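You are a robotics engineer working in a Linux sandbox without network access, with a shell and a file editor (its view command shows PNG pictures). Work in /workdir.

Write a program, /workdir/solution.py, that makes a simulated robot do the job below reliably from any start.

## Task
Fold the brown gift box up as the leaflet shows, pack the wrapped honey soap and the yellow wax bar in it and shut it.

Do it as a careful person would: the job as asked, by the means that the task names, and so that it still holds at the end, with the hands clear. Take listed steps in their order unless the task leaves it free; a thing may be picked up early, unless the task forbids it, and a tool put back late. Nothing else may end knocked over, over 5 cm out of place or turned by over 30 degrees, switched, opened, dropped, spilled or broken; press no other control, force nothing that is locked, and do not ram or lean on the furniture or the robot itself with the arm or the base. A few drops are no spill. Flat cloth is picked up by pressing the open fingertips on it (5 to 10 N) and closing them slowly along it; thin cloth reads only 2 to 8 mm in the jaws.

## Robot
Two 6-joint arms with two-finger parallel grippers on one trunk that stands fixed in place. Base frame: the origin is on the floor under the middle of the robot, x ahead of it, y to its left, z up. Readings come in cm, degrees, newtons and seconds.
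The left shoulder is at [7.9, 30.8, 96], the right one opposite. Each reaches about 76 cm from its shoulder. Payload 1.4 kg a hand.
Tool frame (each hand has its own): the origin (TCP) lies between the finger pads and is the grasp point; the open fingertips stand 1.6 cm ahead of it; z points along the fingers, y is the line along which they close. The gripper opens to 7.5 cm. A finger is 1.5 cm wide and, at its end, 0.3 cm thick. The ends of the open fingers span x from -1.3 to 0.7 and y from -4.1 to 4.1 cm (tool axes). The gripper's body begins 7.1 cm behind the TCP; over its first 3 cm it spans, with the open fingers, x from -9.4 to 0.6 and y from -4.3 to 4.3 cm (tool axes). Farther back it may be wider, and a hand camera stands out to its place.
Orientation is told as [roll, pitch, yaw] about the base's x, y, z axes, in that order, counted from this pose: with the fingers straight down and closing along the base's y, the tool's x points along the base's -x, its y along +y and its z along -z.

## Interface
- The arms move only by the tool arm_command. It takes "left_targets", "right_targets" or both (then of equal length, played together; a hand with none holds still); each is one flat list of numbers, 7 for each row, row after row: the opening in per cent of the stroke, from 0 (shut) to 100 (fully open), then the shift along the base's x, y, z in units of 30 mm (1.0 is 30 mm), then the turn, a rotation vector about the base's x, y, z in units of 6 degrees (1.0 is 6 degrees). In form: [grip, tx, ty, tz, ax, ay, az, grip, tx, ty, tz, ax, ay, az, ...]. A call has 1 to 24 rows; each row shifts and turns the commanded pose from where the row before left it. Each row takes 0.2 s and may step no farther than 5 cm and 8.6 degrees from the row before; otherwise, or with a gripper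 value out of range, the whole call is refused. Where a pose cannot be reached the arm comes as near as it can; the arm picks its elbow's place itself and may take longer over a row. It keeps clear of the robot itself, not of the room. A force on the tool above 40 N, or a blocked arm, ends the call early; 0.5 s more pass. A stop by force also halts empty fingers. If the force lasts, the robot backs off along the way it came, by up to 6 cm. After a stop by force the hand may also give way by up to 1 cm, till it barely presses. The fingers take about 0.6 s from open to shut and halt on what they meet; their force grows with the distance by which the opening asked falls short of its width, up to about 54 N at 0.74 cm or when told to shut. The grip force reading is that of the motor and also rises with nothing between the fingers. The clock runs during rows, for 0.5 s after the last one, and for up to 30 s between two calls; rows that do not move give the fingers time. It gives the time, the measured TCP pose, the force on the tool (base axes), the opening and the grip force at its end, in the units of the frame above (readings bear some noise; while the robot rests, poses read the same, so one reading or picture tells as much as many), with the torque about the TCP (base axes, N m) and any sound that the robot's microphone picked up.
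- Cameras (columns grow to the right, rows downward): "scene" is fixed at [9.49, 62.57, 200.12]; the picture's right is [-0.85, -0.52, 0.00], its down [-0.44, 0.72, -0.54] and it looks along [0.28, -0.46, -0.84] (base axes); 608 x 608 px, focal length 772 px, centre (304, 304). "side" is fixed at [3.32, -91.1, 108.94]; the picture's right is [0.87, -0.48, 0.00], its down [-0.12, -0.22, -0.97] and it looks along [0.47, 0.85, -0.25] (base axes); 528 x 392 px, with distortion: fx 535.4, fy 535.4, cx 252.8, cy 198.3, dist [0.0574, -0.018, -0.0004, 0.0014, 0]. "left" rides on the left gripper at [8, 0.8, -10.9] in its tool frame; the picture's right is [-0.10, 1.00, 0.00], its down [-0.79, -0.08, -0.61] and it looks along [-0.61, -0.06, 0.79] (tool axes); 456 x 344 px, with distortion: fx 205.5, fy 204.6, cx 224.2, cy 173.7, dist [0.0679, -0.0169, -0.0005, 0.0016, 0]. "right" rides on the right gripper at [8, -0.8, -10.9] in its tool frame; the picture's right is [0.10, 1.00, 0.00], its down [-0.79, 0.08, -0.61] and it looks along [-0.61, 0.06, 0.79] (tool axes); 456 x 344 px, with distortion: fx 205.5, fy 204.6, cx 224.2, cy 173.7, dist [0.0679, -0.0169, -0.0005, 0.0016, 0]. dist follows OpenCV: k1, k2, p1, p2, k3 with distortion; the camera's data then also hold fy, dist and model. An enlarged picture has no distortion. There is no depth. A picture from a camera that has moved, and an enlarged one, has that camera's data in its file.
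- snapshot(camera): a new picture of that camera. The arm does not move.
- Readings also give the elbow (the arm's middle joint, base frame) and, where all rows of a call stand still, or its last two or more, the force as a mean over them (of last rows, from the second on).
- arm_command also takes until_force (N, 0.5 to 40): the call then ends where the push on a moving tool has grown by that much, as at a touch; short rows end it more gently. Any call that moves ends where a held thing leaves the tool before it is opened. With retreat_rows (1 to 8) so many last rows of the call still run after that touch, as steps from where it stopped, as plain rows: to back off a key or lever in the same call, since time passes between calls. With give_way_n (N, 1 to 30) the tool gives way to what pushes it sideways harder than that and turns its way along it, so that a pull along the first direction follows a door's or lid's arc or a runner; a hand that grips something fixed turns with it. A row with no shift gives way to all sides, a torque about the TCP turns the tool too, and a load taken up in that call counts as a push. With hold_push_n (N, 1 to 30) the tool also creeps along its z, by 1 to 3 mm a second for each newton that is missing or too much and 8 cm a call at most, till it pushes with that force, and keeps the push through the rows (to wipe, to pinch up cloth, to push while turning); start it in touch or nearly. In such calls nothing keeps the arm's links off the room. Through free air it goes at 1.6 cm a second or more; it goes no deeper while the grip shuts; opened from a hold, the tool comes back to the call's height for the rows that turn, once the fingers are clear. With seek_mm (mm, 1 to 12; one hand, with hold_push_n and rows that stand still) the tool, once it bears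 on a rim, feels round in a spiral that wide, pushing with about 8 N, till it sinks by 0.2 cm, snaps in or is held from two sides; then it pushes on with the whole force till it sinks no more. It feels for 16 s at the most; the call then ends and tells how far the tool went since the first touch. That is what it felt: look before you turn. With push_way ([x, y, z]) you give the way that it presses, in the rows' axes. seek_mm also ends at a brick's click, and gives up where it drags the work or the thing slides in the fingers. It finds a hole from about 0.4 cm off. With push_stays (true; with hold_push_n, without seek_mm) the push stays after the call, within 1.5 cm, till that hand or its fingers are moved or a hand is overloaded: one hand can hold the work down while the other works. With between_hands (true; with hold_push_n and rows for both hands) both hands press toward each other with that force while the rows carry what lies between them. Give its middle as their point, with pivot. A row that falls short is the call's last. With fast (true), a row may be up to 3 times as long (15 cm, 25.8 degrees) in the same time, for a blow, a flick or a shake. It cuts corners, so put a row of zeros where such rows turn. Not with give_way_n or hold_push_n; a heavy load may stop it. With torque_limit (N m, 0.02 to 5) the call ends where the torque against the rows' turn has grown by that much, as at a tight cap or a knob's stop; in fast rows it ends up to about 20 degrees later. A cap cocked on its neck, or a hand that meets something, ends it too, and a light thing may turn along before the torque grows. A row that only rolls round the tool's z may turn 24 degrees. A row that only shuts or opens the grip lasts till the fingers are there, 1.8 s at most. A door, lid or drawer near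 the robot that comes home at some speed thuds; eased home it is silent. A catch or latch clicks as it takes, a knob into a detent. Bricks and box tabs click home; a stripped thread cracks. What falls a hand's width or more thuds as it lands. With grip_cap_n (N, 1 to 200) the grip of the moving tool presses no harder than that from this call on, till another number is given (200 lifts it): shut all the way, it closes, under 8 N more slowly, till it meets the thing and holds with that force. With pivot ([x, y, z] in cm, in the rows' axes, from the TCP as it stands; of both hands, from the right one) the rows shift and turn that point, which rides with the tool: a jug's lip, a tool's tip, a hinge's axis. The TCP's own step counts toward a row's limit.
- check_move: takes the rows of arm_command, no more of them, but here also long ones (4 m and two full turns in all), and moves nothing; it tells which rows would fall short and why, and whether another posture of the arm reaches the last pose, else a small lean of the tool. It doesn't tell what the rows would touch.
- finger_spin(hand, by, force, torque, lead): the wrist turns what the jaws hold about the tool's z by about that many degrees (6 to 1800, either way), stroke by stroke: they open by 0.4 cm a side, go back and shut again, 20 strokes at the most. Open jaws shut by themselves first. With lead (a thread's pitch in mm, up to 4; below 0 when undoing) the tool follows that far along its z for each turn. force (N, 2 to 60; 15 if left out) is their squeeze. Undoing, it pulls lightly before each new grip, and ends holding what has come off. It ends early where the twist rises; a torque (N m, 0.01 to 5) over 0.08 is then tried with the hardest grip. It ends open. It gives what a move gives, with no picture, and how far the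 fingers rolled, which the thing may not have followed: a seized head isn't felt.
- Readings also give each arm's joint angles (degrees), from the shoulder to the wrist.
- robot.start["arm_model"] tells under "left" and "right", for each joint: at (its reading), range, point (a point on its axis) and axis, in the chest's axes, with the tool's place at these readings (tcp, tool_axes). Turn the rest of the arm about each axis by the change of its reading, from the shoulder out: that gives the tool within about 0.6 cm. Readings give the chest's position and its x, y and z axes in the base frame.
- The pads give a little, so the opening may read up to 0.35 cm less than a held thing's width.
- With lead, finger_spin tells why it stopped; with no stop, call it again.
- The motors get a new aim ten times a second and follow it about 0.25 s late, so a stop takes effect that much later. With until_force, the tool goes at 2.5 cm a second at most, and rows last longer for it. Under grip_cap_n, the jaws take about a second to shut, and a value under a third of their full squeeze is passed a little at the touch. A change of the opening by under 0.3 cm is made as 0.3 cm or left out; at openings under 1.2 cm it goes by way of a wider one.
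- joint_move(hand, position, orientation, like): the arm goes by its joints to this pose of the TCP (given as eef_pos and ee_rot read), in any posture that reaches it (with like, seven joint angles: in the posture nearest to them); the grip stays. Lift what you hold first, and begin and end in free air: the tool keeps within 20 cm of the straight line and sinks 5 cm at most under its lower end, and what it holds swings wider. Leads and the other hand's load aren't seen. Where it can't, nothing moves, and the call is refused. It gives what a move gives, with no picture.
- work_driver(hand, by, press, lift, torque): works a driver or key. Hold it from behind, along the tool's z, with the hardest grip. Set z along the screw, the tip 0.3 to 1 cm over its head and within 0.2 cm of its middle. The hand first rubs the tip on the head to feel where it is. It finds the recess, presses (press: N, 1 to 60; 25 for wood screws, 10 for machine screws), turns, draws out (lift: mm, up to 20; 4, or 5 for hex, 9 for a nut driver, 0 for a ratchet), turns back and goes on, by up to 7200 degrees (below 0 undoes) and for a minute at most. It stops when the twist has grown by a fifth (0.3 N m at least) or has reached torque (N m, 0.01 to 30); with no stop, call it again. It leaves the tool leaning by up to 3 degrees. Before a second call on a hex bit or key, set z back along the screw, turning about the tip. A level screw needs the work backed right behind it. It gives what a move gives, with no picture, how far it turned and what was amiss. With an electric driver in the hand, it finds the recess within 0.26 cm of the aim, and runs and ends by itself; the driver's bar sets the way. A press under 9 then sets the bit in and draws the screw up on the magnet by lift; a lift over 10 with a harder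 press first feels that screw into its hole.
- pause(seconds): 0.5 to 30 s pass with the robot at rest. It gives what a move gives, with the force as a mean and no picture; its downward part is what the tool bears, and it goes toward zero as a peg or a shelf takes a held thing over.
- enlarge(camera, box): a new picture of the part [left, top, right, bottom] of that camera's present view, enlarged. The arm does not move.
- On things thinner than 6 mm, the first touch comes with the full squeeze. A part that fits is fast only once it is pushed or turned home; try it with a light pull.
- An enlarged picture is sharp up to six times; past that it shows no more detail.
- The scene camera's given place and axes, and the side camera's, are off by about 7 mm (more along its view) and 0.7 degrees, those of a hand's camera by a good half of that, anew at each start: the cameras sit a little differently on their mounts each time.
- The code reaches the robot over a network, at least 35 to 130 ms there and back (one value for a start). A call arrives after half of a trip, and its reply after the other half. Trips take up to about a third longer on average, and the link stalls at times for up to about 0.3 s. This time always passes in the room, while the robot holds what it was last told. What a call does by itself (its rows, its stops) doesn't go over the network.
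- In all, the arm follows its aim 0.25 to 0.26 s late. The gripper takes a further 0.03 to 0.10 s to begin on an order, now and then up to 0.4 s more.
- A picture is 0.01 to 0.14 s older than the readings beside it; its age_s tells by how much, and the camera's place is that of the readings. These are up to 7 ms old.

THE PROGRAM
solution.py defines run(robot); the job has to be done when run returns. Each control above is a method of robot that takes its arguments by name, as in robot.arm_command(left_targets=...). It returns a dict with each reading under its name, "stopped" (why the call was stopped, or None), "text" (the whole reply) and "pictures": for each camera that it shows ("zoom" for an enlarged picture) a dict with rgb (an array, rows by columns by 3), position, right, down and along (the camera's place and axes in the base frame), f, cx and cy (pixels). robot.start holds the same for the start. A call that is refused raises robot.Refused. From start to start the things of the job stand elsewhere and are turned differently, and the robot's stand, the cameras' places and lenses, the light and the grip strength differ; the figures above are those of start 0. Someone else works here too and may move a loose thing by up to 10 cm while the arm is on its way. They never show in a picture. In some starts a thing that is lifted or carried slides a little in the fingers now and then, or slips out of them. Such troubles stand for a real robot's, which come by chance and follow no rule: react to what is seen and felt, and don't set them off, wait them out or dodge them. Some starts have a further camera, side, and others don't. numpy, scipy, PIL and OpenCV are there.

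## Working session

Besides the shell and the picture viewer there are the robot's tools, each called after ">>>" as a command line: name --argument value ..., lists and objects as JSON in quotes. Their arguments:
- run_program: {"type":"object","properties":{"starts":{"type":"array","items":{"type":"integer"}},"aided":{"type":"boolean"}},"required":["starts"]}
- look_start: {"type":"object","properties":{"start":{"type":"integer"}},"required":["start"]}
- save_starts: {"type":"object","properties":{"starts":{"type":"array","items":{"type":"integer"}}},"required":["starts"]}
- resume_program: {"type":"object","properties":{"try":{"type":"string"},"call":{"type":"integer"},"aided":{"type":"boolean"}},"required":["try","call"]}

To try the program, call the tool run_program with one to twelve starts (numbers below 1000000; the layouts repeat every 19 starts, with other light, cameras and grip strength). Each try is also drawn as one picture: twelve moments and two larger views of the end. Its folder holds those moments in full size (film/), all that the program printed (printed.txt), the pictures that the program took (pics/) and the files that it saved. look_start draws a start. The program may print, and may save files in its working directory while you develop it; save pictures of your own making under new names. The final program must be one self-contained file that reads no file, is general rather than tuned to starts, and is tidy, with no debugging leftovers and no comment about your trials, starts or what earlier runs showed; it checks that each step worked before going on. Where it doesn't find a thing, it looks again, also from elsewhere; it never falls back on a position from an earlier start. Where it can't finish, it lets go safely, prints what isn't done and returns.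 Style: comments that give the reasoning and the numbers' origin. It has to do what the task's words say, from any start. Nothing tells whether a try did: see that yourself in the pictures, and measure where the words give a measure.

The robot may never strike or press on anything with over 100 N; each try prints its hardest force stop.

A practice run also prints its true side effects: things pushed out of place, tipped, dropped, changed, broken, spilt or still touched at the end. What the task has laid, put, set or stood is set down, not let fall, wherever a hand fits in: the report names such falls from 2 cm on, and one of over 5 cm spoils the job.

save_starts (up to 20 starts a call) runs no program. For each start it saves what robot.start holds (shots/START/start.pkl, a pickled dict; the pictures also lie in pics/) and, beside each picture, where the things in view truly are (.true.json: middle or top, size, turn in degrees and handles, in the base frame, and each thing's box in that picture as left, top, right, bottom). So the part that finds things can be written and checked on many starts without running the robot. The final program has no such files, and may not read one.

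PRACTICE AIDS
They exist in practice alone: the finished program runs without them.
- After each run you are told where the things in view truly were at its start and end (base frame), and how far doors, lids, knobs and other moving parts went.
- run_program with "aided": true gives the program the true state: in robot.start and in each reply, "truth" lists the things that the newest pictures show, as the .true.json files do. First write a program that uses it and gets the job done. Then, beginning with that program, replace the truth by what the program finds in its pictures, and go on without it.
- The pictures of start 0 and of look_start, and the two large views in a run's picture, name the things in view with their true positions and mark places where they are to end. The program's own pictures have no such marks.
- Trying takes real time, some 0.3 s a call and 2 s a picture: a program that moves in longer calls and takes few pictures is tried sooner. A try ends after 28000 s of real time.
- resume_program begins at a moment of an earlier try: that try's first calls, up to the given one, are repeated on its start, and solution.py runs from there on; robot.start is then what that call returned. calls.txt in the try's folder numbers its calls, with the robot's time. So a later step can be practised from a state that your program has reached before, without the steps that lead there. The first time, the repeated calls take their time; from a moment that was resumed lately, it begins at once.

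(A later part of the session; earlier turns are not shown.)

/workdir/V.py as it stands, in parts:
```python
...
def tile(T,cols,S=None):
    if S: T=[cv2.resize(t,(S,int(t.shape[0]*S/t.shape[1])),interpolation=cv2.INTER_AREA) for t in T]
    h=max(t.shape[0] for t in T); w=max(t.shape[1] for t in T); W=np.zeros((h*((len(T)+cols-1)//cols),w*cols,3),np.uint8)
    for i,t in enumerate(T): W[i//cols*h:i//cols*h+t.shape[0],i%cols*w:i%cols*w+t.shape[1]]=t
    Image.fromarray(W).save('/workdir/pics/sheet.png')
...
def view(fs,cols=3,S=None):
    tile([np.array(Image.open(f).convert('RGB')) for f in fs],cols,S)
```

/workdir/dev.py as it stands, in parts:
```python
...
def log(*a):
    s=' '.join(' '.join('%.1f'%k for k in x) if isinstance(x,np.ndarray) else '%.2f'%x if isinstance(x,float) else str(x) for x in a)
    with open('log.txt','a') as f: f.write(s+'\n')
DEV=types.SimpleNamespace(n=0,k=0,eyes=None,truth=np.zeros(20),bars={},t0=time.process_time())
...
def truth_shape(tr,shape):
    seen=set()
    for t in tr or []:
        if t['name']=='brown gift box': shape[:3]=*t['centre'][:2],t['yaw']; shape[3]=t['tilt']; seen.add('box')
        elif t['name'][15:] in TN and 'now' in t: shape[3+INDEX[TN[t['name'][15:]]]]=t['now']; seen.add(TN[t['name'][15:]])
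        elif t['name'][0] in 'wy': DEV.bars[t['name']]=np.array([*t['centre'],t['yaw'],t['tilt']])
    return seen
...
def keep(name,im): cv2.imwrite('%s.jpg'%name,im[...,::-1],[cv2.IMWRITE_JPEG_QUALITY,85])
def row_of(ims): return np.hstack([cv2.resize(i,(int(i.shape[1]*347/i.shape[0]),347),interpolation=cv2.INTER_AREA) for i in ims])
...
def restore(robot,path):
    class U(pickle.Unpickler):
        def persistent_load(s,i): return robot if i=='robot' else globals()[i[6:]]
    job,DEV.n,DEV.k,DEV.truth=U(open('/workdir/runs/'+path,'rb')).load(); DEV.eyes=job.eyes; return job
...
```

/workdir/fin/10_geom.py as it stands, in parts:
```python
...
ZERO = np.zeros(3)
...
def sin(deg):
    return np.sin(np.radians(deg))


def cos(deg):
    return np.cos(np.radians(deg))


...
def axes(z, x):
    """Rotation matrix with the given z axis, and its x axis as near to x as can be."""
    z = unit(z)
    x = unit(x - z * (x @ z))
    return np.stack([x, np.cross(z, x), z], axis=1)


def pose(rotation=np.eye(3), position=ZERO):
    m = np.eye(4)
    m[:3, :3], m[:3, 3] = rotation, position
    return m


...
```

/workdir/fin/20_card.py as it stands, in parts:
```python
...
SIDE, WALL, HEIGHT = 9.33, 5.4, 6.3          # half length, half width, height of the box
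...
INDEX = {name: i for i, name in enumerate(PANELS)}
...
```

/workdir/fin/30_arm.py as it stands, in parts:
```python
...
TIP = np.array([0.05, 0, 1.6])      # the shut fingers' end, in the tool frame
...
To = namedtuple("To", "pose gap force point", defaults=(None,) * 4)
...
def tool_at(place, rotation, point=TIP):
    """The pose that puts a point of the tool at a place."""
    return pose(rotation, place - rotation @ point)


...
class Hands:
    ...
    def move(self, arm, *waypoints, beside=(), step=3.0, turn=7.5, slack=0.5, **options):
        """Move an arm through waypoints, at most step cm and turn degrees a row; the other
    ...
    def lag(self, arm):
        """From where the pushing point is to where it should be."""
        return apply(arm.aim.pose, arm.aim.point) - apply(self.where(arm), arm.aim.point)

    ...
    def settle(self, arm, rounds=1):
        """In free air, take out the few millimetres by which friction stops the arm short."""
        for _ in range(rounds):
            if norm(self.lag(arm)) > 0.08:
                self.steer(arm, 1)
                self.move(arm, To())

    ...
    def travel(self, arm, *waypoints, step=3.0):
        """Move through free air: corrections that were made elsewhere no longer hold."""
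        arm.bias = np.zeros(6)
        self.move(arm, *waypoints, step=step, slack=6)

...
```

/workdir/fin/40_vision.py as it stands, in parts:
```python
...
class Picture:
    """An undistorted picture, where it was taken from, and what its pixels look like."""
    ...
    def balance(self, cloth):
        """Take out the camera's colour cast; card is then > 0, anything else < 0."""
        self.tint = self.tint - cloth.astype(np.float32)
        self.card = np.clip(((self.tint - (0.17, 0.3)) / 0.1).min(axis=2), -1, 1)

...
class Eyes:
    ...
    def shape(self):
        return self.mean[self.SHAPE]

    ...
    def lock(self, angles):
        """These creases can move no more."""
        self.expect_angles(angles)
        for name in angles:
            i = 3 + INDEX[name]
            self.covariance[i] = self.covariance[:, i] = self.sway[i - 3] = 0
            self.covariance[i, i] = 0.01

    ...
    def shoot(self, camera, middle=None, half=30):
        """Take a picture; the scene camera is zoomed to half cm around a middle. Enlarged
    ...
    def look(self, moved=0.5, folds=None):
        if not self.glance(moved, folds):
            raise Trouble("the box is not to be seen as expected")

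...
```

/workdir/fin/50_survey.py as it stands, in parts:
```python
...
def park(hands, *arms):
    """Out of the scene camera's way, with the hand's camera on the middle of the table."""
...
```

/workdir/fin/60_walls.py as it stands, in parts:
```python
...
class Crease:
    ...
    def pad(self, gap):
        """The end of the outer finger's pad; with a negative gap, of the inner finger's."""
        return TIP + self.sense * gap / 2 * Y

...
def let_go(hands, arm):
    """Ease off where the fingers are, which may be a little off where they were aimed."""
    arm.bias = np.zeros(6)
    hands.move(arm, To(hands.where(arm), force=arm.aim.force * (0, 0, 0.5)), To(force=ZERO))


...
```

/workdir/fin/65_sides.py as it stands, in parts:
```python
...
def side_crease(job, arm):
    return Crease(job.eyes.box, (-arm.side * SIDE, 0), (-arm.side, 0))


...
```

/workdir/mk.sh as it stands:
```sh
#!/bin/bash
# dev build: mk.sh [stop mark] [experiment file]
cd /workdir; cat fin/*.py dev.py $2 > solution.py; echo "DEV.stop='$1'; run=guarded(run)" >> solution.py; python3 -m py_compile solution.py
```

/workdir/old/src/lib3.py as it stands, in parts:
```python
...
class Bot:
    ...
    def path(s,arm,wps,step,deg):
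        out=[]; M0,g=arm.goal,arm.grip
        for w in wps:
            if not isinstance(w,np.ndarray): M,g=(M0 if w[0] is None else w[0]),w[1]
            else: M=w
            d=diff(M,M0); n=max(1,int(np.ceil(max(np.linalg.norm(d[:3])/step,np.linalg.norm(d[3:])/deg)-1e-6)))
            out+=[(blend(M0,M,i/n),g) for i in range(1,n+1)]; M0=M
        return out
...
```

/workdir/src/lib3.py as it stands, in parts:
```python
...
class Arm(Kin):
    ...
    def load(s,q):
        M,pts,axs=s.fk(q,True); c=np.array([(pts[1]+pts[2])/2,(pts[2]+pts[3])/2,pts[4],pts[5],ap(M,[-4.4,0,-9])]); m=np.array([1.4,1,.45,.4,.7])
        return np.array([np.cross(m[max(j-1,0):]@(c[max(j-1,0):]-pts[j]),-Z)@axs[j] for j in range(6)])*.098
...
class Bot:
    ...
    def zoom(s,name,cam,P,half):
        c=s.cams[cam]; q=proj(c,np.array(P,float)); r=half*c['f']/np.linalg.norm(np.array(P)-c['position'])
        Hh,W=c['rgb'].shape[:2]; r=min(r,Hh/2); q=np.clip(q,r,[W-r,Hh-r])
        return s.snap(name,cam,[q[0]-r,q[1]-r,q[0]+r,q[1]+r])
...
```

```bash
cd /workdir; for s in 103 104 100; do echo == $s; grep -v "^fit\|^tips\|>>" runs/076_start$s/log.txt | sed '/MARK A/q' | cut -c1-130 | head -24; done
```

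```text
== 103
STEP lay the blank out 0
bar26 c51 soap lrr q0.54 at 71.2 -5.4 1.0 80 (err 47.3 -30.0 0.0 -56)
bar27 c51 soap lrl q0.49 at 71.2 10.5 1.0 91 (err 47.3 -14.1 0.0 -45)
bar28 c51 soap ssl q0.54 at 71.8 29.6 1.0 85 (err 47.9 5.0 0.0 -51)
bar29 c52 soap l q0.72 at 70.6 17.6 1.0 155 (err 46.7 -7.0 0.0 19)
bar30 c52 soap l q0.47 at 71.4 13.0 1.0 95 (err 47.5 -11.6 0.0 -41)
bar31 c52 soap l q0.45 at 71.3 9.5 1.0 89 (err 47.4 -15.1 0.0 -47)
bar32 c52 wax  rrl q0.83 at 34.6 -36.9 0.8 -7 (err -0.3 -0.5 0.0 1)
places 33.0 0.0 175.00 38.0 0.0
MISHAP 55 the move was stopped: stopped in row 5 (left hand): the force on the tool passed its limit at 40 N (the readings are fro
PEEK mishap 58 35.2 5.3 145.0 0.0 
recount left -0.1 -0.3 -0.9
recount right 0.0 -0.0 0.1
STEP lay the blank out 1
bar58 c115 soap sss q0.87 at 23.5 24.7 1.0 137 (err -0.4 0.1 0.0 1)
bar59 c115 wax  rrl q0.78 at 34.6 -36.8 0.8 -9 (err -0.3 -0.4 0.0 -1)
bar60 c115 wax  rrl q0.77 at 34.7 -36.8 0.8 -8 (err -0.2 -0.4 0.0 0)
bar61 c115 wax  sss q0.05 at 22.6 32.3 0.8 110 (err -12.3 68.7 0.0 -62)
places 33.0 0.0 175.00 38.0 0.0
bar62 c119 soap l q0.54 at 23.8 24.8 1.0 136 (err -0.1 0.2 0.0 0)
bar63 c122 soap s q0.86 at 23.5 24.7 1.0 137 (err -0.4 0.1 0.0 1)
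bar64 c128 soap l q0.50 at 23.3 24.6 1.0 -24 (err -0.6 -0.0 0.0 20)
bar65 c131 soap s q0.86 at 23.5 24.7 1.0 137 (err -0.4 0.1 0.0 1)
bar66 c137 soap l q0.50 at 23.8 24.8 1.0 135 (err -0.1 0.2 0.0 -1)
== 104
STEP lay the blank out 0
bar26 c51 soap sls q0.95 at 36.4 23.2 1.0 19 (err 0.0 0.9 0.0 0)
bar27 c51 wax  rrl q0.97 at 29.1 -21.6 0.8 -18 (err 0.4 0.2 0.0 1)
places 33.0 0.0 5.00 38.0 0.0
bar28 c54 soap l q0.90 at 36.4 22.9 1.0 20 (err 0.0 0.6 0.0 1)
held 67 soap true-nominal 0.3 -0.8 0.3 yaw -1 tilt 0
bar29 c75 soap s q0.95 at 39.9 39.5 1.0 1 (err -0.2 0.8 0.0 3)
bar30 c82 wax  r q1.00 at 29.2 -21.4 0.8 -18 (err 0.5 0.4 0.0 1)
held 95 wax  true-nominal -0.5 -0.2 0.1 yaw -1 tilt 0
bar31 c100 wax  r q1.00 at 40.0 -38.9 0.8 0 (err 0.6 0.2 0.0 1)
stroke 53.8 19.2 26.8 24.6 32.7 -8.3 38.7 -8.0 to 33.0 0.0 5.00
MISHAP 109 the move was stopped: stopped in row 23 (left hand): the force on the tool passed its limit at 40 N (the readings are f
PEEK mishap 112 37.0 1.5 -20.0 0.0 
recount left -0.0 0.0 0.1
recount right -0.1 -0.4 -0.1
STEP lay the blank out 1
bar58 c169 soap sls q0.90 at 40.1 39.7 1.0 -2 (err 0.0 1.0 0.0 -0)
bar59 c169 wax  ssr q0.98 at 40.2 -39.0 0.8 0 (err 0.8 0.1 0.0 1)
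places 33.0 0.0 5.00 38.0 0.0
stroke 49.3 24.3 34.8 25.3 45.2 -9.5 45.0 -7.3 to 33.0 -0.0 5.00
MARK A call 233 t 270.80 cpu 14
== 100
STEP lay the blank out 0
bar27 c51 soap lll q0.77 at 55.9 22.0 1.0 19 (err 1.0 -0.2 0.0 -2)
bar28 c51 soap ll q0.40 at 30.0 -69.3 1.0 0 (err -24.9 -91.5 0.0 -21)
bar29 c51 soap lll q0.45 at 44.1 -69.3 1.0 95 (err -10.8 -91.5 0.0 74)
bar30 c51 wax  rss q0.98 at 43.3 -32.4 0.8 128 (err 0.6 -0.8 0.0 -1)
places 34.5 0.0 5.00 38.0 0.0
bar31 c54 soap l q0.89 at 56.1 22.0 1.0 22 (err 1.2 -0.2 0.0 1)
held 67 soap true-nominal -1.3 -0.0 0.4 yaw -1 tilt 1
bar32 c72 soap l q0.88 at 40.0 38.9 1.0 -1 (err 1.4 0.0 0.0 -1)
bar33 c77 wax  r q0.97 at 43.5 -32.2 0.8 128 (err 0.8 -0.6 0.0 -1)
held 90 wax  true-nominal -0.6 0.7 0.3 yaw 0 tilt 0
bar34 c95 wax  r q0.35 at 46.5 -41.0 0.8 130 (err 7.3 -2.7 0.0 -50)
bar35 c98 wax  s q0.25 at 42.7 -36.6 0.8 82 (err 3.5 1.7 0.0 82)
bar36 c100 wax  sr q0.24 at 40.7 -35.1 0.8 137 (err 1.5 3.2 0.0 -43)
bar37 c102 wax  rsr q0.23 at 41.4 -35.3 0.8 137 (err 2.2 3.0 0.0 -43)
bar38 c104 wax  rrs q0.22 at 41.0 -35.3 0.8 138 (err 1.8 3.0 0.0 -42)
bar39 c104 wax  rsr q0.57 at 39.3 -38.6 0.8 -1 (err 0.1 -0.3 0.0 -1)
bar40 c107 wax  rrs q0.22 at 41.0 -35.3 0.8 138 (err 1.8 3.0 0.0 -42)
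bar41 c107 wax  rsr q0.57 at 39.3 -38.6 0.8 -1 (err 0.1 -0.3 0.0 -1)
bar42 c109 wax  rrs q0.22 at 41.0 -35.3 0.8 138 (err 1.8 3.0 0.0 -42)
bar43 c109 wax  rsr q0.57 at 39.3 -38.6 0.8 -1 (err 0.1 -0.3 0.0 -1)
bar44 c111 wax  rrs q0.22 at 41.0 -35.3 0.8 138 (err 1.8 3.0 0.0 -42)
bar45 c111 wax  rsr q0.57 at 39.3 -38.6 0.8 -1 (err 0.1 -0.3 0.0 -1)
bar46 c113 wax  rrs q0.22 at 41.0 -35.3 0.8 138 (err 1.8 3.0 0.0 -42)
```

View /workdir/runs/076_start103/peek0058_mishap.jpg

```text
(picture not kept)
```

```bash
cd /workdir; python3 -c "
import cv2,numpy as np
R=[]
for d,ids in (('103',(29,58,62,64)),('100',(27,33,34)),('100',(39,31,32))):
    r=np.hstack([cv2.imread('runs/076_start%s/bar%03d.jpg'%(d,i)) for i in ids]); R.append(np.pad(r,((0,0),(0,1200-r.shape[1]),(0,0))))
cv2.imwrite('pics/bars.png',np.vstack(R))"; ls runs/076_start103/pics | head -5; ls runs/076_start103/pics | wc -l; du -sh runs/076_start103; df -h /workdir | tail -1; nproc; cat runs/076_start103/pics/$(ls runs/076_start103/pics | grep json | sed -n 6p) | cut -c1-600
```

```text
000_left.json
000_left.png
000_right.json
000_right.png
000_scene.json
344
53M	runs/076_start103
/dev/vda        252G  4.5G   77G   6% /
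2
{"position": [27.02, 22.01, 101.07], "right": [0.7625, 0.6464, 0.0255], "down": [0.3818, -0.4815, 0.7889], "along": [0.5222, -0.5918, -0.614], "f": 214.0, "cx": 225.4, "cy": 174.8, "age_s": 0.048}
```

View /workdir/pics/bars.png

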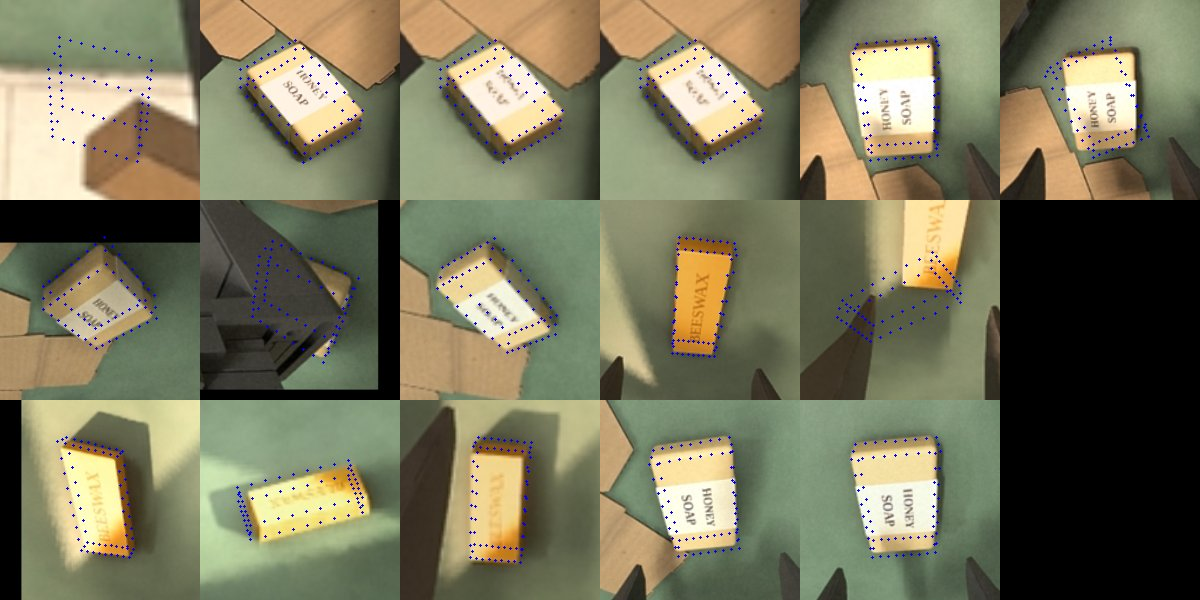

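```bash
cd /workdir; ls runs/076_start103/pics | grep -E "^1(19|28)|^0(5|6)" | head -5; cat > /tmp/a.py <<'E'
import sys; sys.path.insert(0,'/workdir')
from V import *
rows=[]
for d,c in (('103',119),('103',128),('100',95)):
    fs=sorted(glob.glob('/workdir/runs/076_start%s/pics/*.png'%d)); calls=[l.split()[0] for l in open('/workdir/runs/076_start%s/calls.txt'%d) if 'enlarge' in l]
    z=[f for f in fs if 'zoom' in f]; f=z[calls.index(str(c))]
    rgb=np.array(Image.open(f).convert('RGB')); j=json.load(open(f[:-3]+'json')); j['rgb']=rgb
    p=Picture('left',j,lambda e:np.eye(4),None)
    t=p.tint.reshape(-1,2); g=t[(t[:,0]<-.05)&(p.light.ravel()>4)]; cl=np.median(g,0); print(f,cl); p.balance(cl)
    rows+=[rgb[:230,100:400]]+[cv2.cvtColor(((m(p)+1)*127).astype(np.uint8),cv2.COLOR_GRAY2RGB)[:230,100:400] for m in (soap_like,band_like,wax_like)]
tile(rows,4)
E
python3 /tmp/a.py
```

```text
050_zoom.json
050_zoom.png
053_zoom.json
053_zoom.png
055_zoom.json
/workdir/runs/076_start103/pics/139_zoom.png [-0.1   0.14]
/workdir/runs/076_start103/pics/149_zoom.png [-0.11  0.14]
/workdir/runs/076_start100/pics/112_zoom.png [-0.06  0.22]
```

View /workdir/pics/sheet.png

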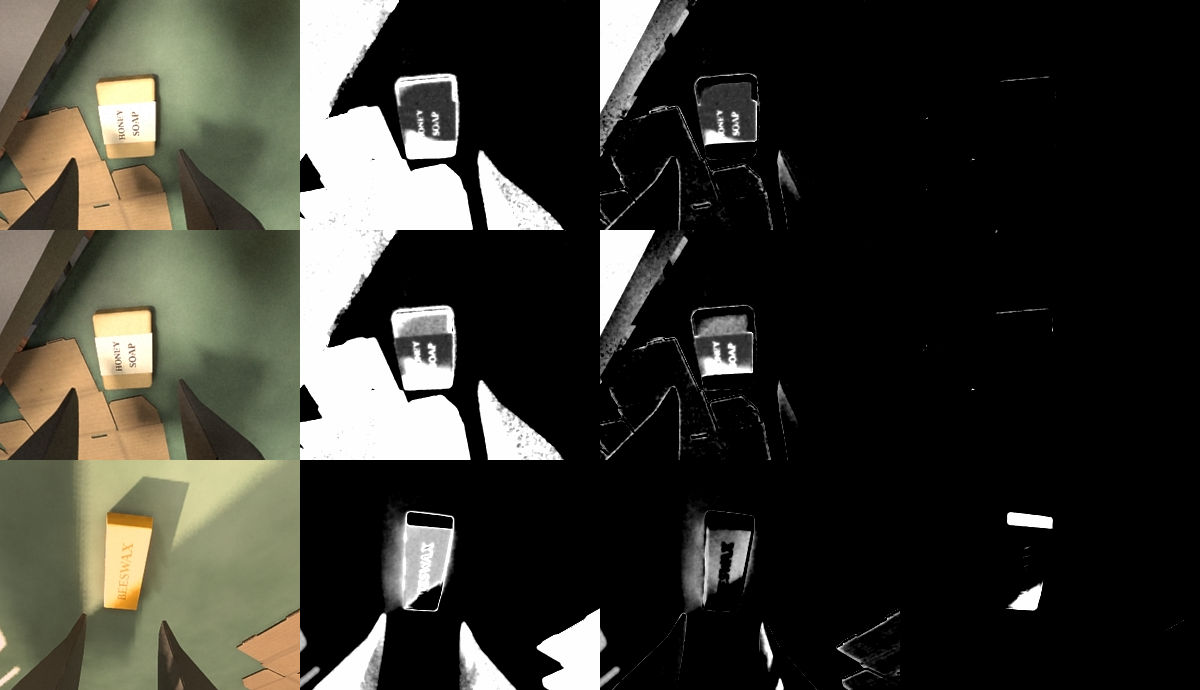

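```bash
cd /workdir; cat > /tmp/a.py <<'E'
import sys; sys.path.insert(0,'/workdir')
from V import *
for f,pts in (('076_start103/pics/139',dict(end=(228,90),band=(245,108),shade=(225,150),card=(150,150),cloth=(300,60))),('076_start100/pics/112',dict(wax=(228,80),waxend=(228,60),waxsh=(228,143),suncloth=(200,90),cloth=(330,130),sun2=(270,10)))):
    rgb=np.array(Image.open('/workdir/runs/%s_zoom.png'%f).convert('RGB')); print(f,rgb.reshape(-1,3).max(0),{k:rgb[y-1:y+2,x-1:x+2].reshape(-1,3).mean(0).round() for k,(x,y) in pts.items()})
# share of near-saturated pixels per run
T=[]
for d in sorted(glob.glob('/workdir/runs/076_*')):
    fs=sorted(glob.glob(d+'/pics/*zoom.png'))[:25]
    for f in (fs[0],fs[2],fs[14]):
        rgb=np.array(Image.open(f).convert('RGB')); m=rgb[...,0]>238; o=rgb.copy(); o[m]=o[m]//2+np.array([0,0,127],np.uint8); T.append(cv2.resize(o,(210,160),interpolation=cv2.INTER_AREA))
tile(T,6)
E
python3 /tmp/a.py
```

```text
076_start103/pics/139 [255 255 255] {'end': array([255., 255., 196.]), 'band': array([255., 255., 255.]), 'shade': array([200., 160., 102.]), 'card': array([183., 141.,  96.]), 'cloth': array([146., 161., 124.])}
076_start100/pics/112 [255 236 222] {'wax': array([255., 229., 162.]), 'waxend': array([169., 109.,  23.]), 'waxsh': array([217., 139.,  32.]), 'suncloth': array([194., 178., 126.]), 'cloth': array([135., 140., 106.]), 'sun2': array([213., 210., 156.])}
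```

View /workdir/pics/sheet.png

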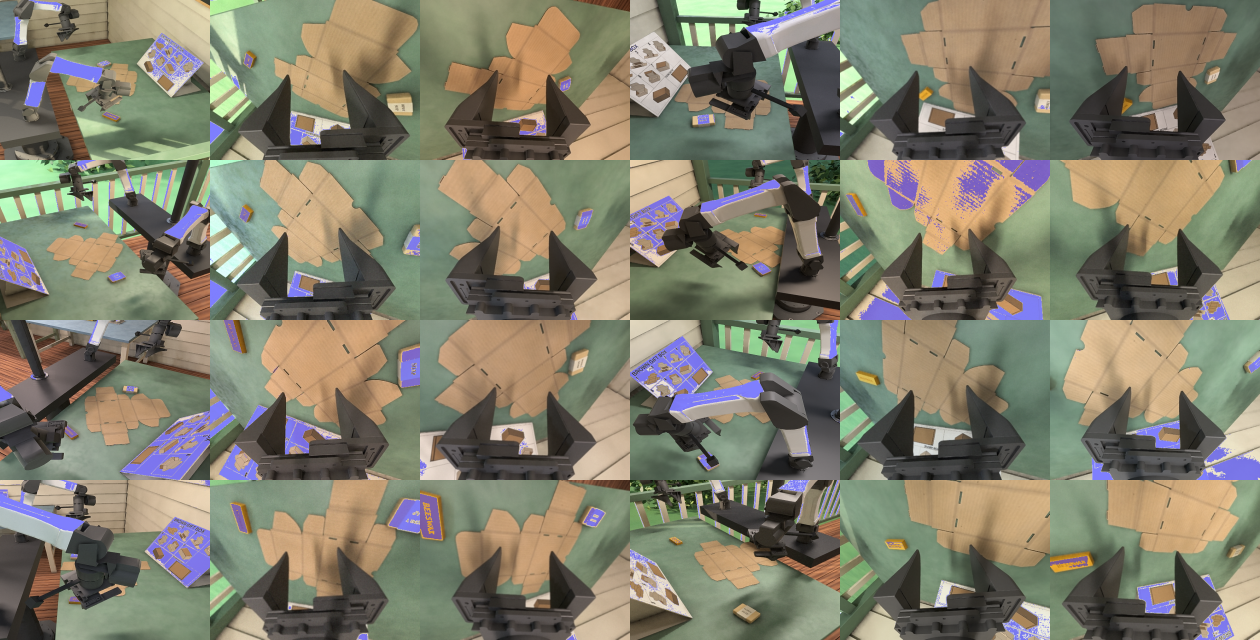

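```bash
cd /workdir; sed -n '/MARK soap/,$p' runs/076_start102/log.txt | grep -v ">>\|recount" | cut -c1-140 | head -24; python3 -c "
from V import *
view(['runs/076_start104/peek0112_mishap.jpg']+sorted(glob.glob('runs/076_start102/peek*mishap.jpg'))[:2],1)"; sed -n 103,110p runs/076_start104/calls.txt
```

```text
MARK soap call 485 t 782.50 cpu 37
STEP pack the wax bar 0
fit99 c498 lrs q0.86/444 box 37.5 0.1 -90 (err 0.3 -0.2 -0 tilt 1)
fit100 c505 lrs q0.88/691 box 37.5 0.1 -90 (err 0.3 -0.2 -0)
bar101 c508 wax  r q0.97 at 39.7 -38.8 0.8 -1 (err 0.1 -0.5 0.0 -1)
fit102 c520 lrs q0.87/471 box 37.6 0.1 -90 (err 0.4 -0.2 -0)
held 520 wax  true-nominal 0.2 0.4 0.1 yaw 0 tilt 1
fit103 c527 lrs q0.96/473 box 37.5 0.1 -90 (err 0.3 -0.2 -0)
held 527 wax  true-nominal 0.4 0.5 -0.0 yaw 0 tilt 0
MISHAP 533 the move was stopped: stopped in row 1 (right hand): the force on the tool passed its limit at 40 N (the readings are from after 
PEEK mishap 536 37.9 0.8 -90.0 0.0 front=90 back=89 Rfrea=90 Rto=82 Rin=98 Lfrea=90 Lbaea=90 Lou=90 Lto=82 Lin=97
fit104 c546 lrs q0.89/693 box 38.3 0.5 -90 (err 0.4 -0.3 0)
bar105 c549 wax  l q0.25 at 35.5 -12.3 0.8 80 (err -3.3 -17.0 -2.4 79)
bar106 c549 wax  l q0.00 at 38.9 0.6 1.1 163 (err 0.1 -4.1 -2.1 -18)
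bar107 c552 wax  s q0.65 at 36.9 4.8 1.1 61 (err -1.9 0.1 -2.1 60)
bar108 c552 wax  s q0.17 at 33.4 -9.8 0.8 75 (err -5.4 -14.5 -2.4 74)
STEP pack the wax bar 1
bar109 c565 wax  l q0.00 at 44.8 7.8 1.1 142 (err 5.5 3.2 -2.1 -38)
bar110 c565 wax  l q0.79 at 38.4 7.7 1.1 73 (err -0.9 3.1 -2.1 73)
bar111 c565 wax  l q0.00 at 47.6 6.9 0.8 82 (err 8.3 2.3 -2.4 82)
MISHAP 572 the move was stopped: stopped in row 1 (left hand): the force on the tool passed its limit at 40 N (the readings are from after t
PEEK mishap 575 38.9 1.8 -94.0 0.0 front=89 back=88 lid=-6 Rfrea=90 Rou=90 Rin=98 Lfrea=90 Lbaea=90 Lou=90 Lto=89 Lin=90
fit112 c585 lrs q0.90/662 box 39.3 1.6 -94 (err 0.4 -0.2 -0) Lin=96[90]
bar113 c588 wax  l q0.00 at 39.7 2.1 1.1 -4 (err 0.0 -2.2 -1.0 -3 tilt 38)
103 113.6 s enlarge
104 113.8 s enlarge
105 113.9 s enlarge
106 117.4 s arm_command
107 118.6 s arm_command
108 120.2 s arm_command
109 125.6 s arm_command
110 125.7 s enlarge
```

View /workdir/pics/sheet.png

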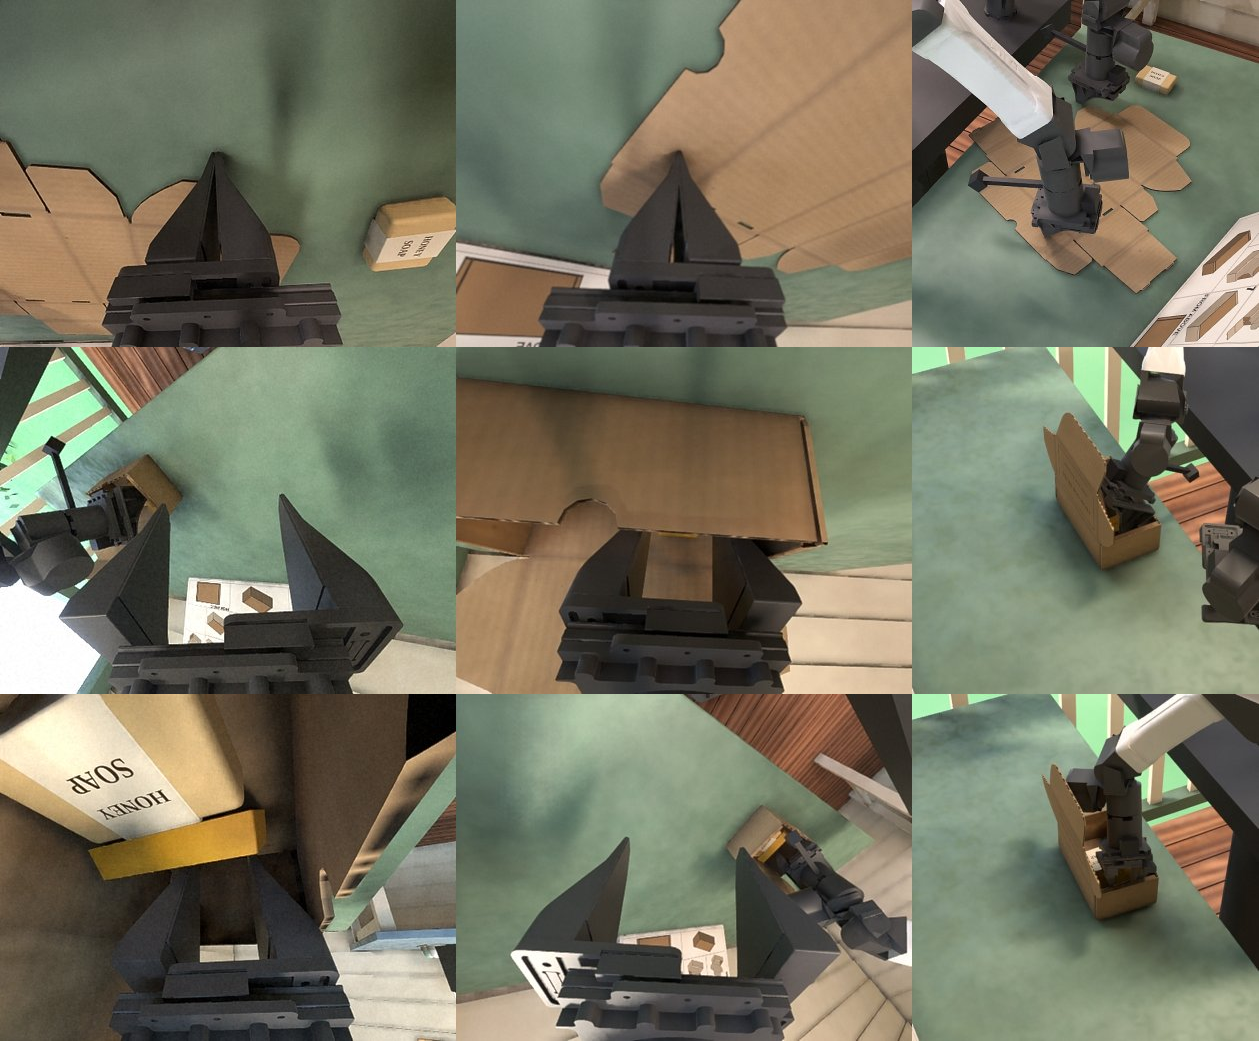

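```bash
cd /workdir; sed -n '/MARK tray/,/MARK soap/p' runs/076_start102/log.txt | grep -v ">>\|recount" | cut -c1-140; grep -h "^bar.*soap" runs/076_start10[1467]/log.txt | tail -22 | cut -c1-100; python3 -c "
import cv2,numpy as np,glob
cv2.imwrite('pics/bars.png',np.vstack([np.pad(r,((0,0),(0,600-r.shape[1]),(0,0))) for r in [cv2.imread('runs/076_start102/bar%03d.jpg'%i) for i in (95,96,97)] if r is not None]))"
```

```text
MARK tray call 447 t 745.60 cpu 35
STEP pack the soap 0
bar93 c450 soap l q0.86 at 39.8 39.2 1.0 -1 (err 0.4 -0.0 0.0 1)
fit94 c462 lrs q0.83/452 box 38.1 0.1 -91 (err 0.4 -0.2 -0)
held 462 soap true-nominal -0.2 0.3 -0.1 yaw -1 tilt 0
fit95 c469 lrs q0.83/503 box 38.1 0.1 -91 (err 0.4 -0.2 -0)
held 469 soap true-nominal -0.2 0.3 -0.3 yaw -2 tilt 1
fit96 c481 lrs q0.85/602 box 38.8 -2.4 -98 (err 0.4 -0.2 0)
bar97 c481 soap slr q0.85 at 39.9 -0.0 1.3 -8 (err 0.3 -0.6 0.0 1)
fit98 c485 lrs q0.86/643 box 38.8 -2.5 -98 (err 0.4 -0.3 0)
MARK soap call 485 t 782.50 cpu 37
bar84 c474 soap l q0.88 at 40.6 39.1 1.0 1 (err 0.6 0.1 0.0 -0)
bar88 c505 soap slr q0.86 at 39.6 1.2 1.3 -4 (err 0.5 -0.0 0.0 -1)
bar96 c542 soap rl q0.84 at 40.3 6.3 1.3 9 (err 0.5 0.2 0.0 -1)
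bar26 c51 soap sls q0.95 at 36.4 23.2 1.0 19 (err 0.0 0.9 0.0 0)
bar28 c54 soap l q0.90 at 36.4 22.9 1.0 20 (err 0.0 0.6 0.0 1)
bar29 c75 soap s q0.95 at 39.9 39.5 1.0 1 (err -0.2 0.8 0.0 3)
bar58 c169 soap sls q0.90 at 40.1 39.7 1.0 -2 (err 0.0 1.0 0.0 -0)
bar109 c517 soap l q0.57 at 40.4 39.6 1.0 -1 (err 0.3 0.9 0.0 1)
bar110 c520 soap s q0.94 at 40.1 39.5 1.0 1 (err -0.0 0.8 0.0 3)
bar111 c525 soap l q0.76 at 40.3 39.3 1.0 -1 (err 0.2 0.6 0.0 1)
bar115 c555 soap slr q0.84 at 39.5 2.5 1.3 1 (err 0.3 0.3 0.0 1)
bar121 c593 soap srl q0.90 at 39.8 3.4 1.3 -1 (err 0.4 0.9 0.0 -2)
bar26 c51 soap lrr q0.88 at 33.0 24.1 1.0 80 (err -1.1 1.0 0.0 1)
bar28 c54 soap l q0.93 at 32.8 24.1 1.0 79 (err -1.3 1.0 0.0 -0)
bar29 c71 soap l q0.93 at 40.0 39.1 1.0 1 (err -1.3 1.1 0.0 1)
bar82 c449 soap l q0.87 at 40.1 39.1 1.0 1 (err -1.2 1.1 0.0 1)
bar86 c480 soap lr q0.86 at 39.1 0.5 1.3 -7 (err -0.9 0.9 0.0 1)
bar95 c538 soap srl q0.81 at 38.5 4.2 1.3 -1 (err -0.9 1.1 0.0 -4)
bar26 c51 soap ssl q0.87 at 52.2 46.6 1.0 102 (err 0.4 0.3 0.0 2)
bar80 c430 soap l q0.87 at 51.9 46.7 1.0 101 (err 0.1 0.4 0.0 1)
bar84 c461 soap slr q0.84 at 40.0 1.1 1.3 -7 (err 0.6 0.2 0.0 -2)
bar93 c519 soap srl q0.84 at 38.9 5.1 1.3 5 (err 0.7 0.8 0.0 -1)[ WARN:0@0.008] global loadsave.cpp:275 findDecoder imread_('runs/076_start102/bar095.jpg'): can't open/read file: check file path/integrity
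[ WARN:0@0.008] global loadsave.cpp:275 findDecoder imread_('runs/076_start102/bar096.jpg'): can't open/read file: check file path/integrity
```

View /workdir/pics/bars.png

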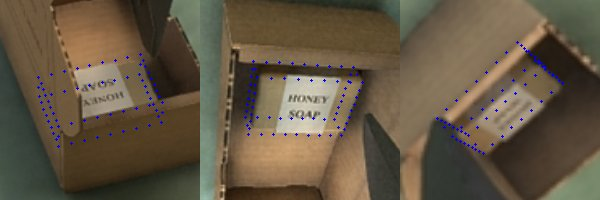

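```bash
cd /workdir; sed -n '/MARK ears /,/side 2/p' runs/076_start100/log.txt | cut -c1-190; echo; sed -n '/MARK right/,/side 1/p' runs/076_start105/log.txt | cut -c1-190; echo; grep -h "PEEK die\|die gap\|heard" runs/076_start10[12467]/log.txt | sed 's/ [RL]\(frea\|baea\)=[0-9]*//g; s/PEEK die [0-9]* //' | cut -c1-130; python3 -c "
from V import *
view(sorted(glob.glob('runs/076_start100/peek*die.jpg'))[:1]+sorted(glob.glob('runs/076_start105/peek*die.jpg'))[:2],1)"
```

```text
MARK ears call 412 t 665.10 cpu 29
STEP lock the right side 0
fit120 c426 lrs q0.89/359 box 37.9 0.7 -89 (err 0.9 -0.4 -0) front=86[87] back=72[72] Rou=3[4]
fit121 c433 lrs q0.93/384 box 37.9 0.5 -89 (err 0.8 -0.6 -0) front=86[87] back=72[72] Rou=40
fit122 c440 lrs q0.93/361 box 37.9 0.3 -89 (err 0.8 -0.8 -0) front=86[87] back=83[82]
PEEK die 453 37.1 1.1 -89.0 0.0 front=87 back=82 Rfrea=89 Rbaea=89 Rou=89 Rto=76 Rin=87 Lfrea=89 Lbaea=83
die gap 0.86
fit123 c469 lrs q0.95/522 box 37.7 0.6 -89 (err 0.7 -0.3 -0) front=83 back=78 Rou=51[51] Rto=21[42] Rin=163[64]
STEP lock the right side 1
fit124 c483 lrs q0.88/377 box 37.7 0.4 -89 (err 0.8 -0.5 -0) front=87[87] back=81[81] Rto=17[42] Rin=166[64]
  lag 488 r 4.5 -3.0 6.8 | -0.9 0.2 0.3
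  lag 489 r 4.7 -3.0 5.7 | -1.2 0.2 -0.0
  lag 490 r 5.2 -3.0 4.8 | -1.7 0.3 -0.7
  lag 491 r 5.8 -3.0 4.0 | -2.0 0.3 -0.1
  lag 492 r 6.6 -3.0 3.4 | 2.6 -0.5 0.5
  lag 493 r 7.3 -3.0 2.9 | 2.3 -0.8 0.2
PEEK die 496 36.9 0.9 -89.0 0.0 front=87 back=80 Rfrea=132 Rbaea=83 Rou=33 Rto=41 Rin=64 Lfrea=89 Lbaea=83
die gap 0.20
fit125 c512 lrs q0.93/520 box 37.6 0.5 -89 (err 0.7 -0.3 -0) front=83 back=77 Rou=31[34] Rto=19[32] Rin=62[50]
STEP lock the right side 2

MARK right call 422 t 751.30 cpu 30
STEP lock the left side 0
fit82 c436 lrs q0.81/284 box 38.2 0.3 -90 (err -0.5 -0.1 -0 tilt 1) Lou=4[4]
fit83 c443 lrs q0.83/356 box 38.3 0.5 -90 (err -0.4 0.1 -0 tilt 1) Lou=38
  lag 448 l -4.5 -3.0 6.8 | 0.6 0.2 0.4
  lag 449 l -4.7 -3.0 5.7 | 0.7 0.2 -0.2
PEEK die 456 38.7 0.4 -90.0 0.0 front=90 Rfrea=90 Rbaea=90 Rou=90 Rto=84 Rin=96 Lfrea=90 Lbaea=90 Lou=90 Lto=98 Lin=61
die gap 0.86
fit84 c472 lrs q0.99/471 box 37.8 0.6 -89 (err -0.5 -0.2 -0) Lbaea=82[90] Lou=97[90] Lto=57[69] Lin=59[109]
STEP lock the left side 1

37.6 0.6 -88.0 0.0 front=87 back=84 Rou=90 Rto=90 Rin=73
die gap 0.87
  >> 409 heard: click, click
37.9 0.0 -89.0 0.0 front=90 Rou=90 Rto=82 Rin=97 Lou=90 Lto=99 Lin=60
die gap 1.52
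die gap 0.85
  >> 457 heard: click, click
37.6 0.6 -90.0 0.0 front=87 back=83 Rou=89 Rto=85 Rin=78
die gap 0.84
  >> 377 heard: click, click
37.7 0.3 -91.0 0.0 front=90 Rou=90 Rto=82 Rin=97 Lou=90 Lto=98 Lin=61
die gap 1.63
die gap 0.84
  >> 433 heard: click, click
37.7 0.4 -89.0 0.0 front=87 back=83 Rou=89 Rto=88 Rin=73
die gap 0.84
  >> 444 heard: click, click
38.0 -0.1 -90.0 0.0 front=90 Rou=90 Rto=83 Rin=97 Lou=90 Lto=96 Lin=66
die gap 1.46
die gap 0.86
  >> 500 heard: click, click
38.8 -0.3 -90.0 0.0 front=87 back=83 Rou=89 Rto=81 Rin=82
die gap 0.84
  >> 376 heard: click, click
38.8 -0.8 -90.0 0.0 front=90 Rou=90 Rto=81 Rin=98 Lou=90 Lto=98 Lin=61
die gap 1.30
die gap 0.86
  >> 432 heard: click, click
37.6 0.7 -89.0 0.0 front=87 back=84 Rou=89 Rto=90 Rin=71
die gap 0.83
  >> 357 heard: click, click
38.0 -0.1 -90.0 0.0 front=90 Rou=90 Rto=82 Rin=97 Lou=90 Lto=94 Lin=66
die gap 1.53
die gap 0.84
  >> 413 heard: click, click
```

View /workdir/pics/sheet.png

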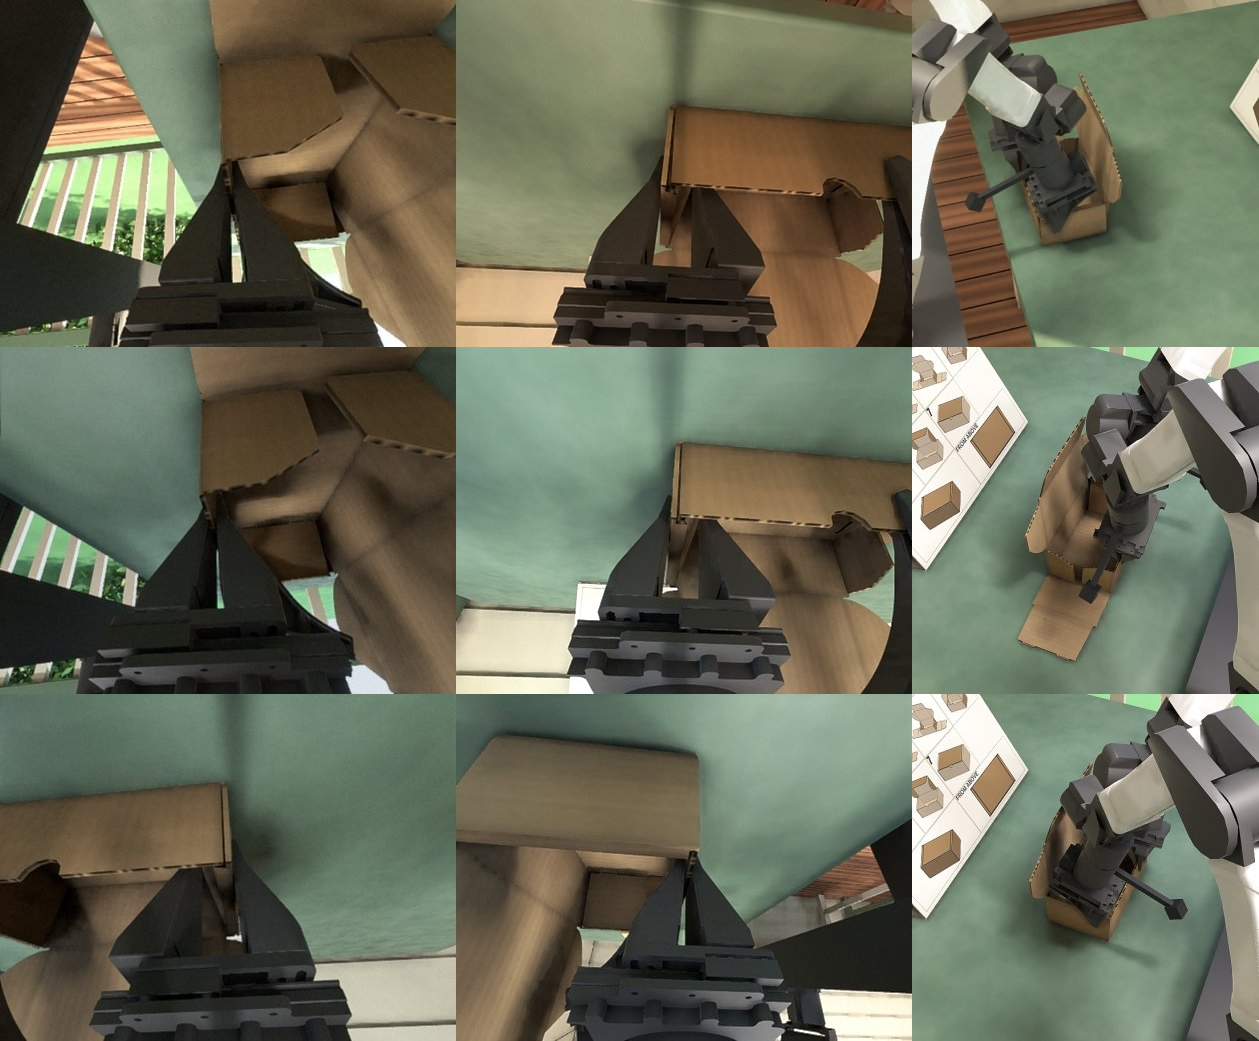

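```bash
cd /workdir; cat >> dev.py <<'E'
def adopt(robot,path):
    job=restore(robot,path); job.hands.reading=robot.start; return job
def angles_now(job,name,names):
    ps=[job.eyes.shoot(c) for c in ('left','right','scene')]
    for p in ps: truth_shape(p.truth,DEV.truth)
    keep('peek%04d_%s'%(DEV.n,name),row_of([p.rgb for p in ps])); log('PEEK',name,DEV.n,DEV.truth[:4],[round(DEV.truth[3+INDEX[n]]) for n in names],'clicks',job.hands.clicks)
E
cat > exp/g1.py <<'E'
def run(robot):
    job=adopt(robot,'076_start105/state_right.pkl'); hands,eyes=job.hands,job.eyes; arm=hands.left
    eyes.lock({'left outer':90,'left top':80,'left inner':100}); eyes.look(moved=1)
    N=['left outer','left top','left inner','back','front']; c0=hands.clicks
    crease=side_crease(job,arm)
    rotation = axes(-sin(8) * crease.e - cos(8) * Z, crease.e)
    def at(w): return tool_at(crease.origin - 0.35 * crease.e - crease.t + (HEIGHT + 0.45 + w) * Z, rotation)
    hands.travel(arm, To(at(5), 0, ZERO, TIP), at(1)); hands.settle(arm)
    hands.move(arm, at(0), To(force=-5 * Z), step=0.4); angles_now(job,'a5',N)
    hands.move(arm, To(force=-22 * Z), To()); angles_now(job,'a22',N); log(hands.lag(arm))
    let_go(hands, arm); hands.travel(arm, at(6))
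    for t in (-1,):
        def at(w): return crease.pose(-2.2,HEIGHT+0.3+w,55,t,back=0)
        hands.travel(arm, To(at(5), 0, ZERO, TIP), at(1)); hands.settle(arm)
        hands.move(arm, at(-0.2), To(force=-4 * Z), step=0.4); angles_now(job,'b4',N); log(hands.lag(arm))
        for f in (8,12,16,20):
            hands.move(arm, To(force=-f * Z), To()); angles_now(job,'b%d'%f,N); log(hands.lag(arm))
            if hands.clicks>c0+1: break
        let_go(hands, arm); hands.travel(arm, at(6))
    park(hands,arm); angles_now(job,'end',N)
E
./mk.sh "" exp/g1.py
```

```text
(no output)
```

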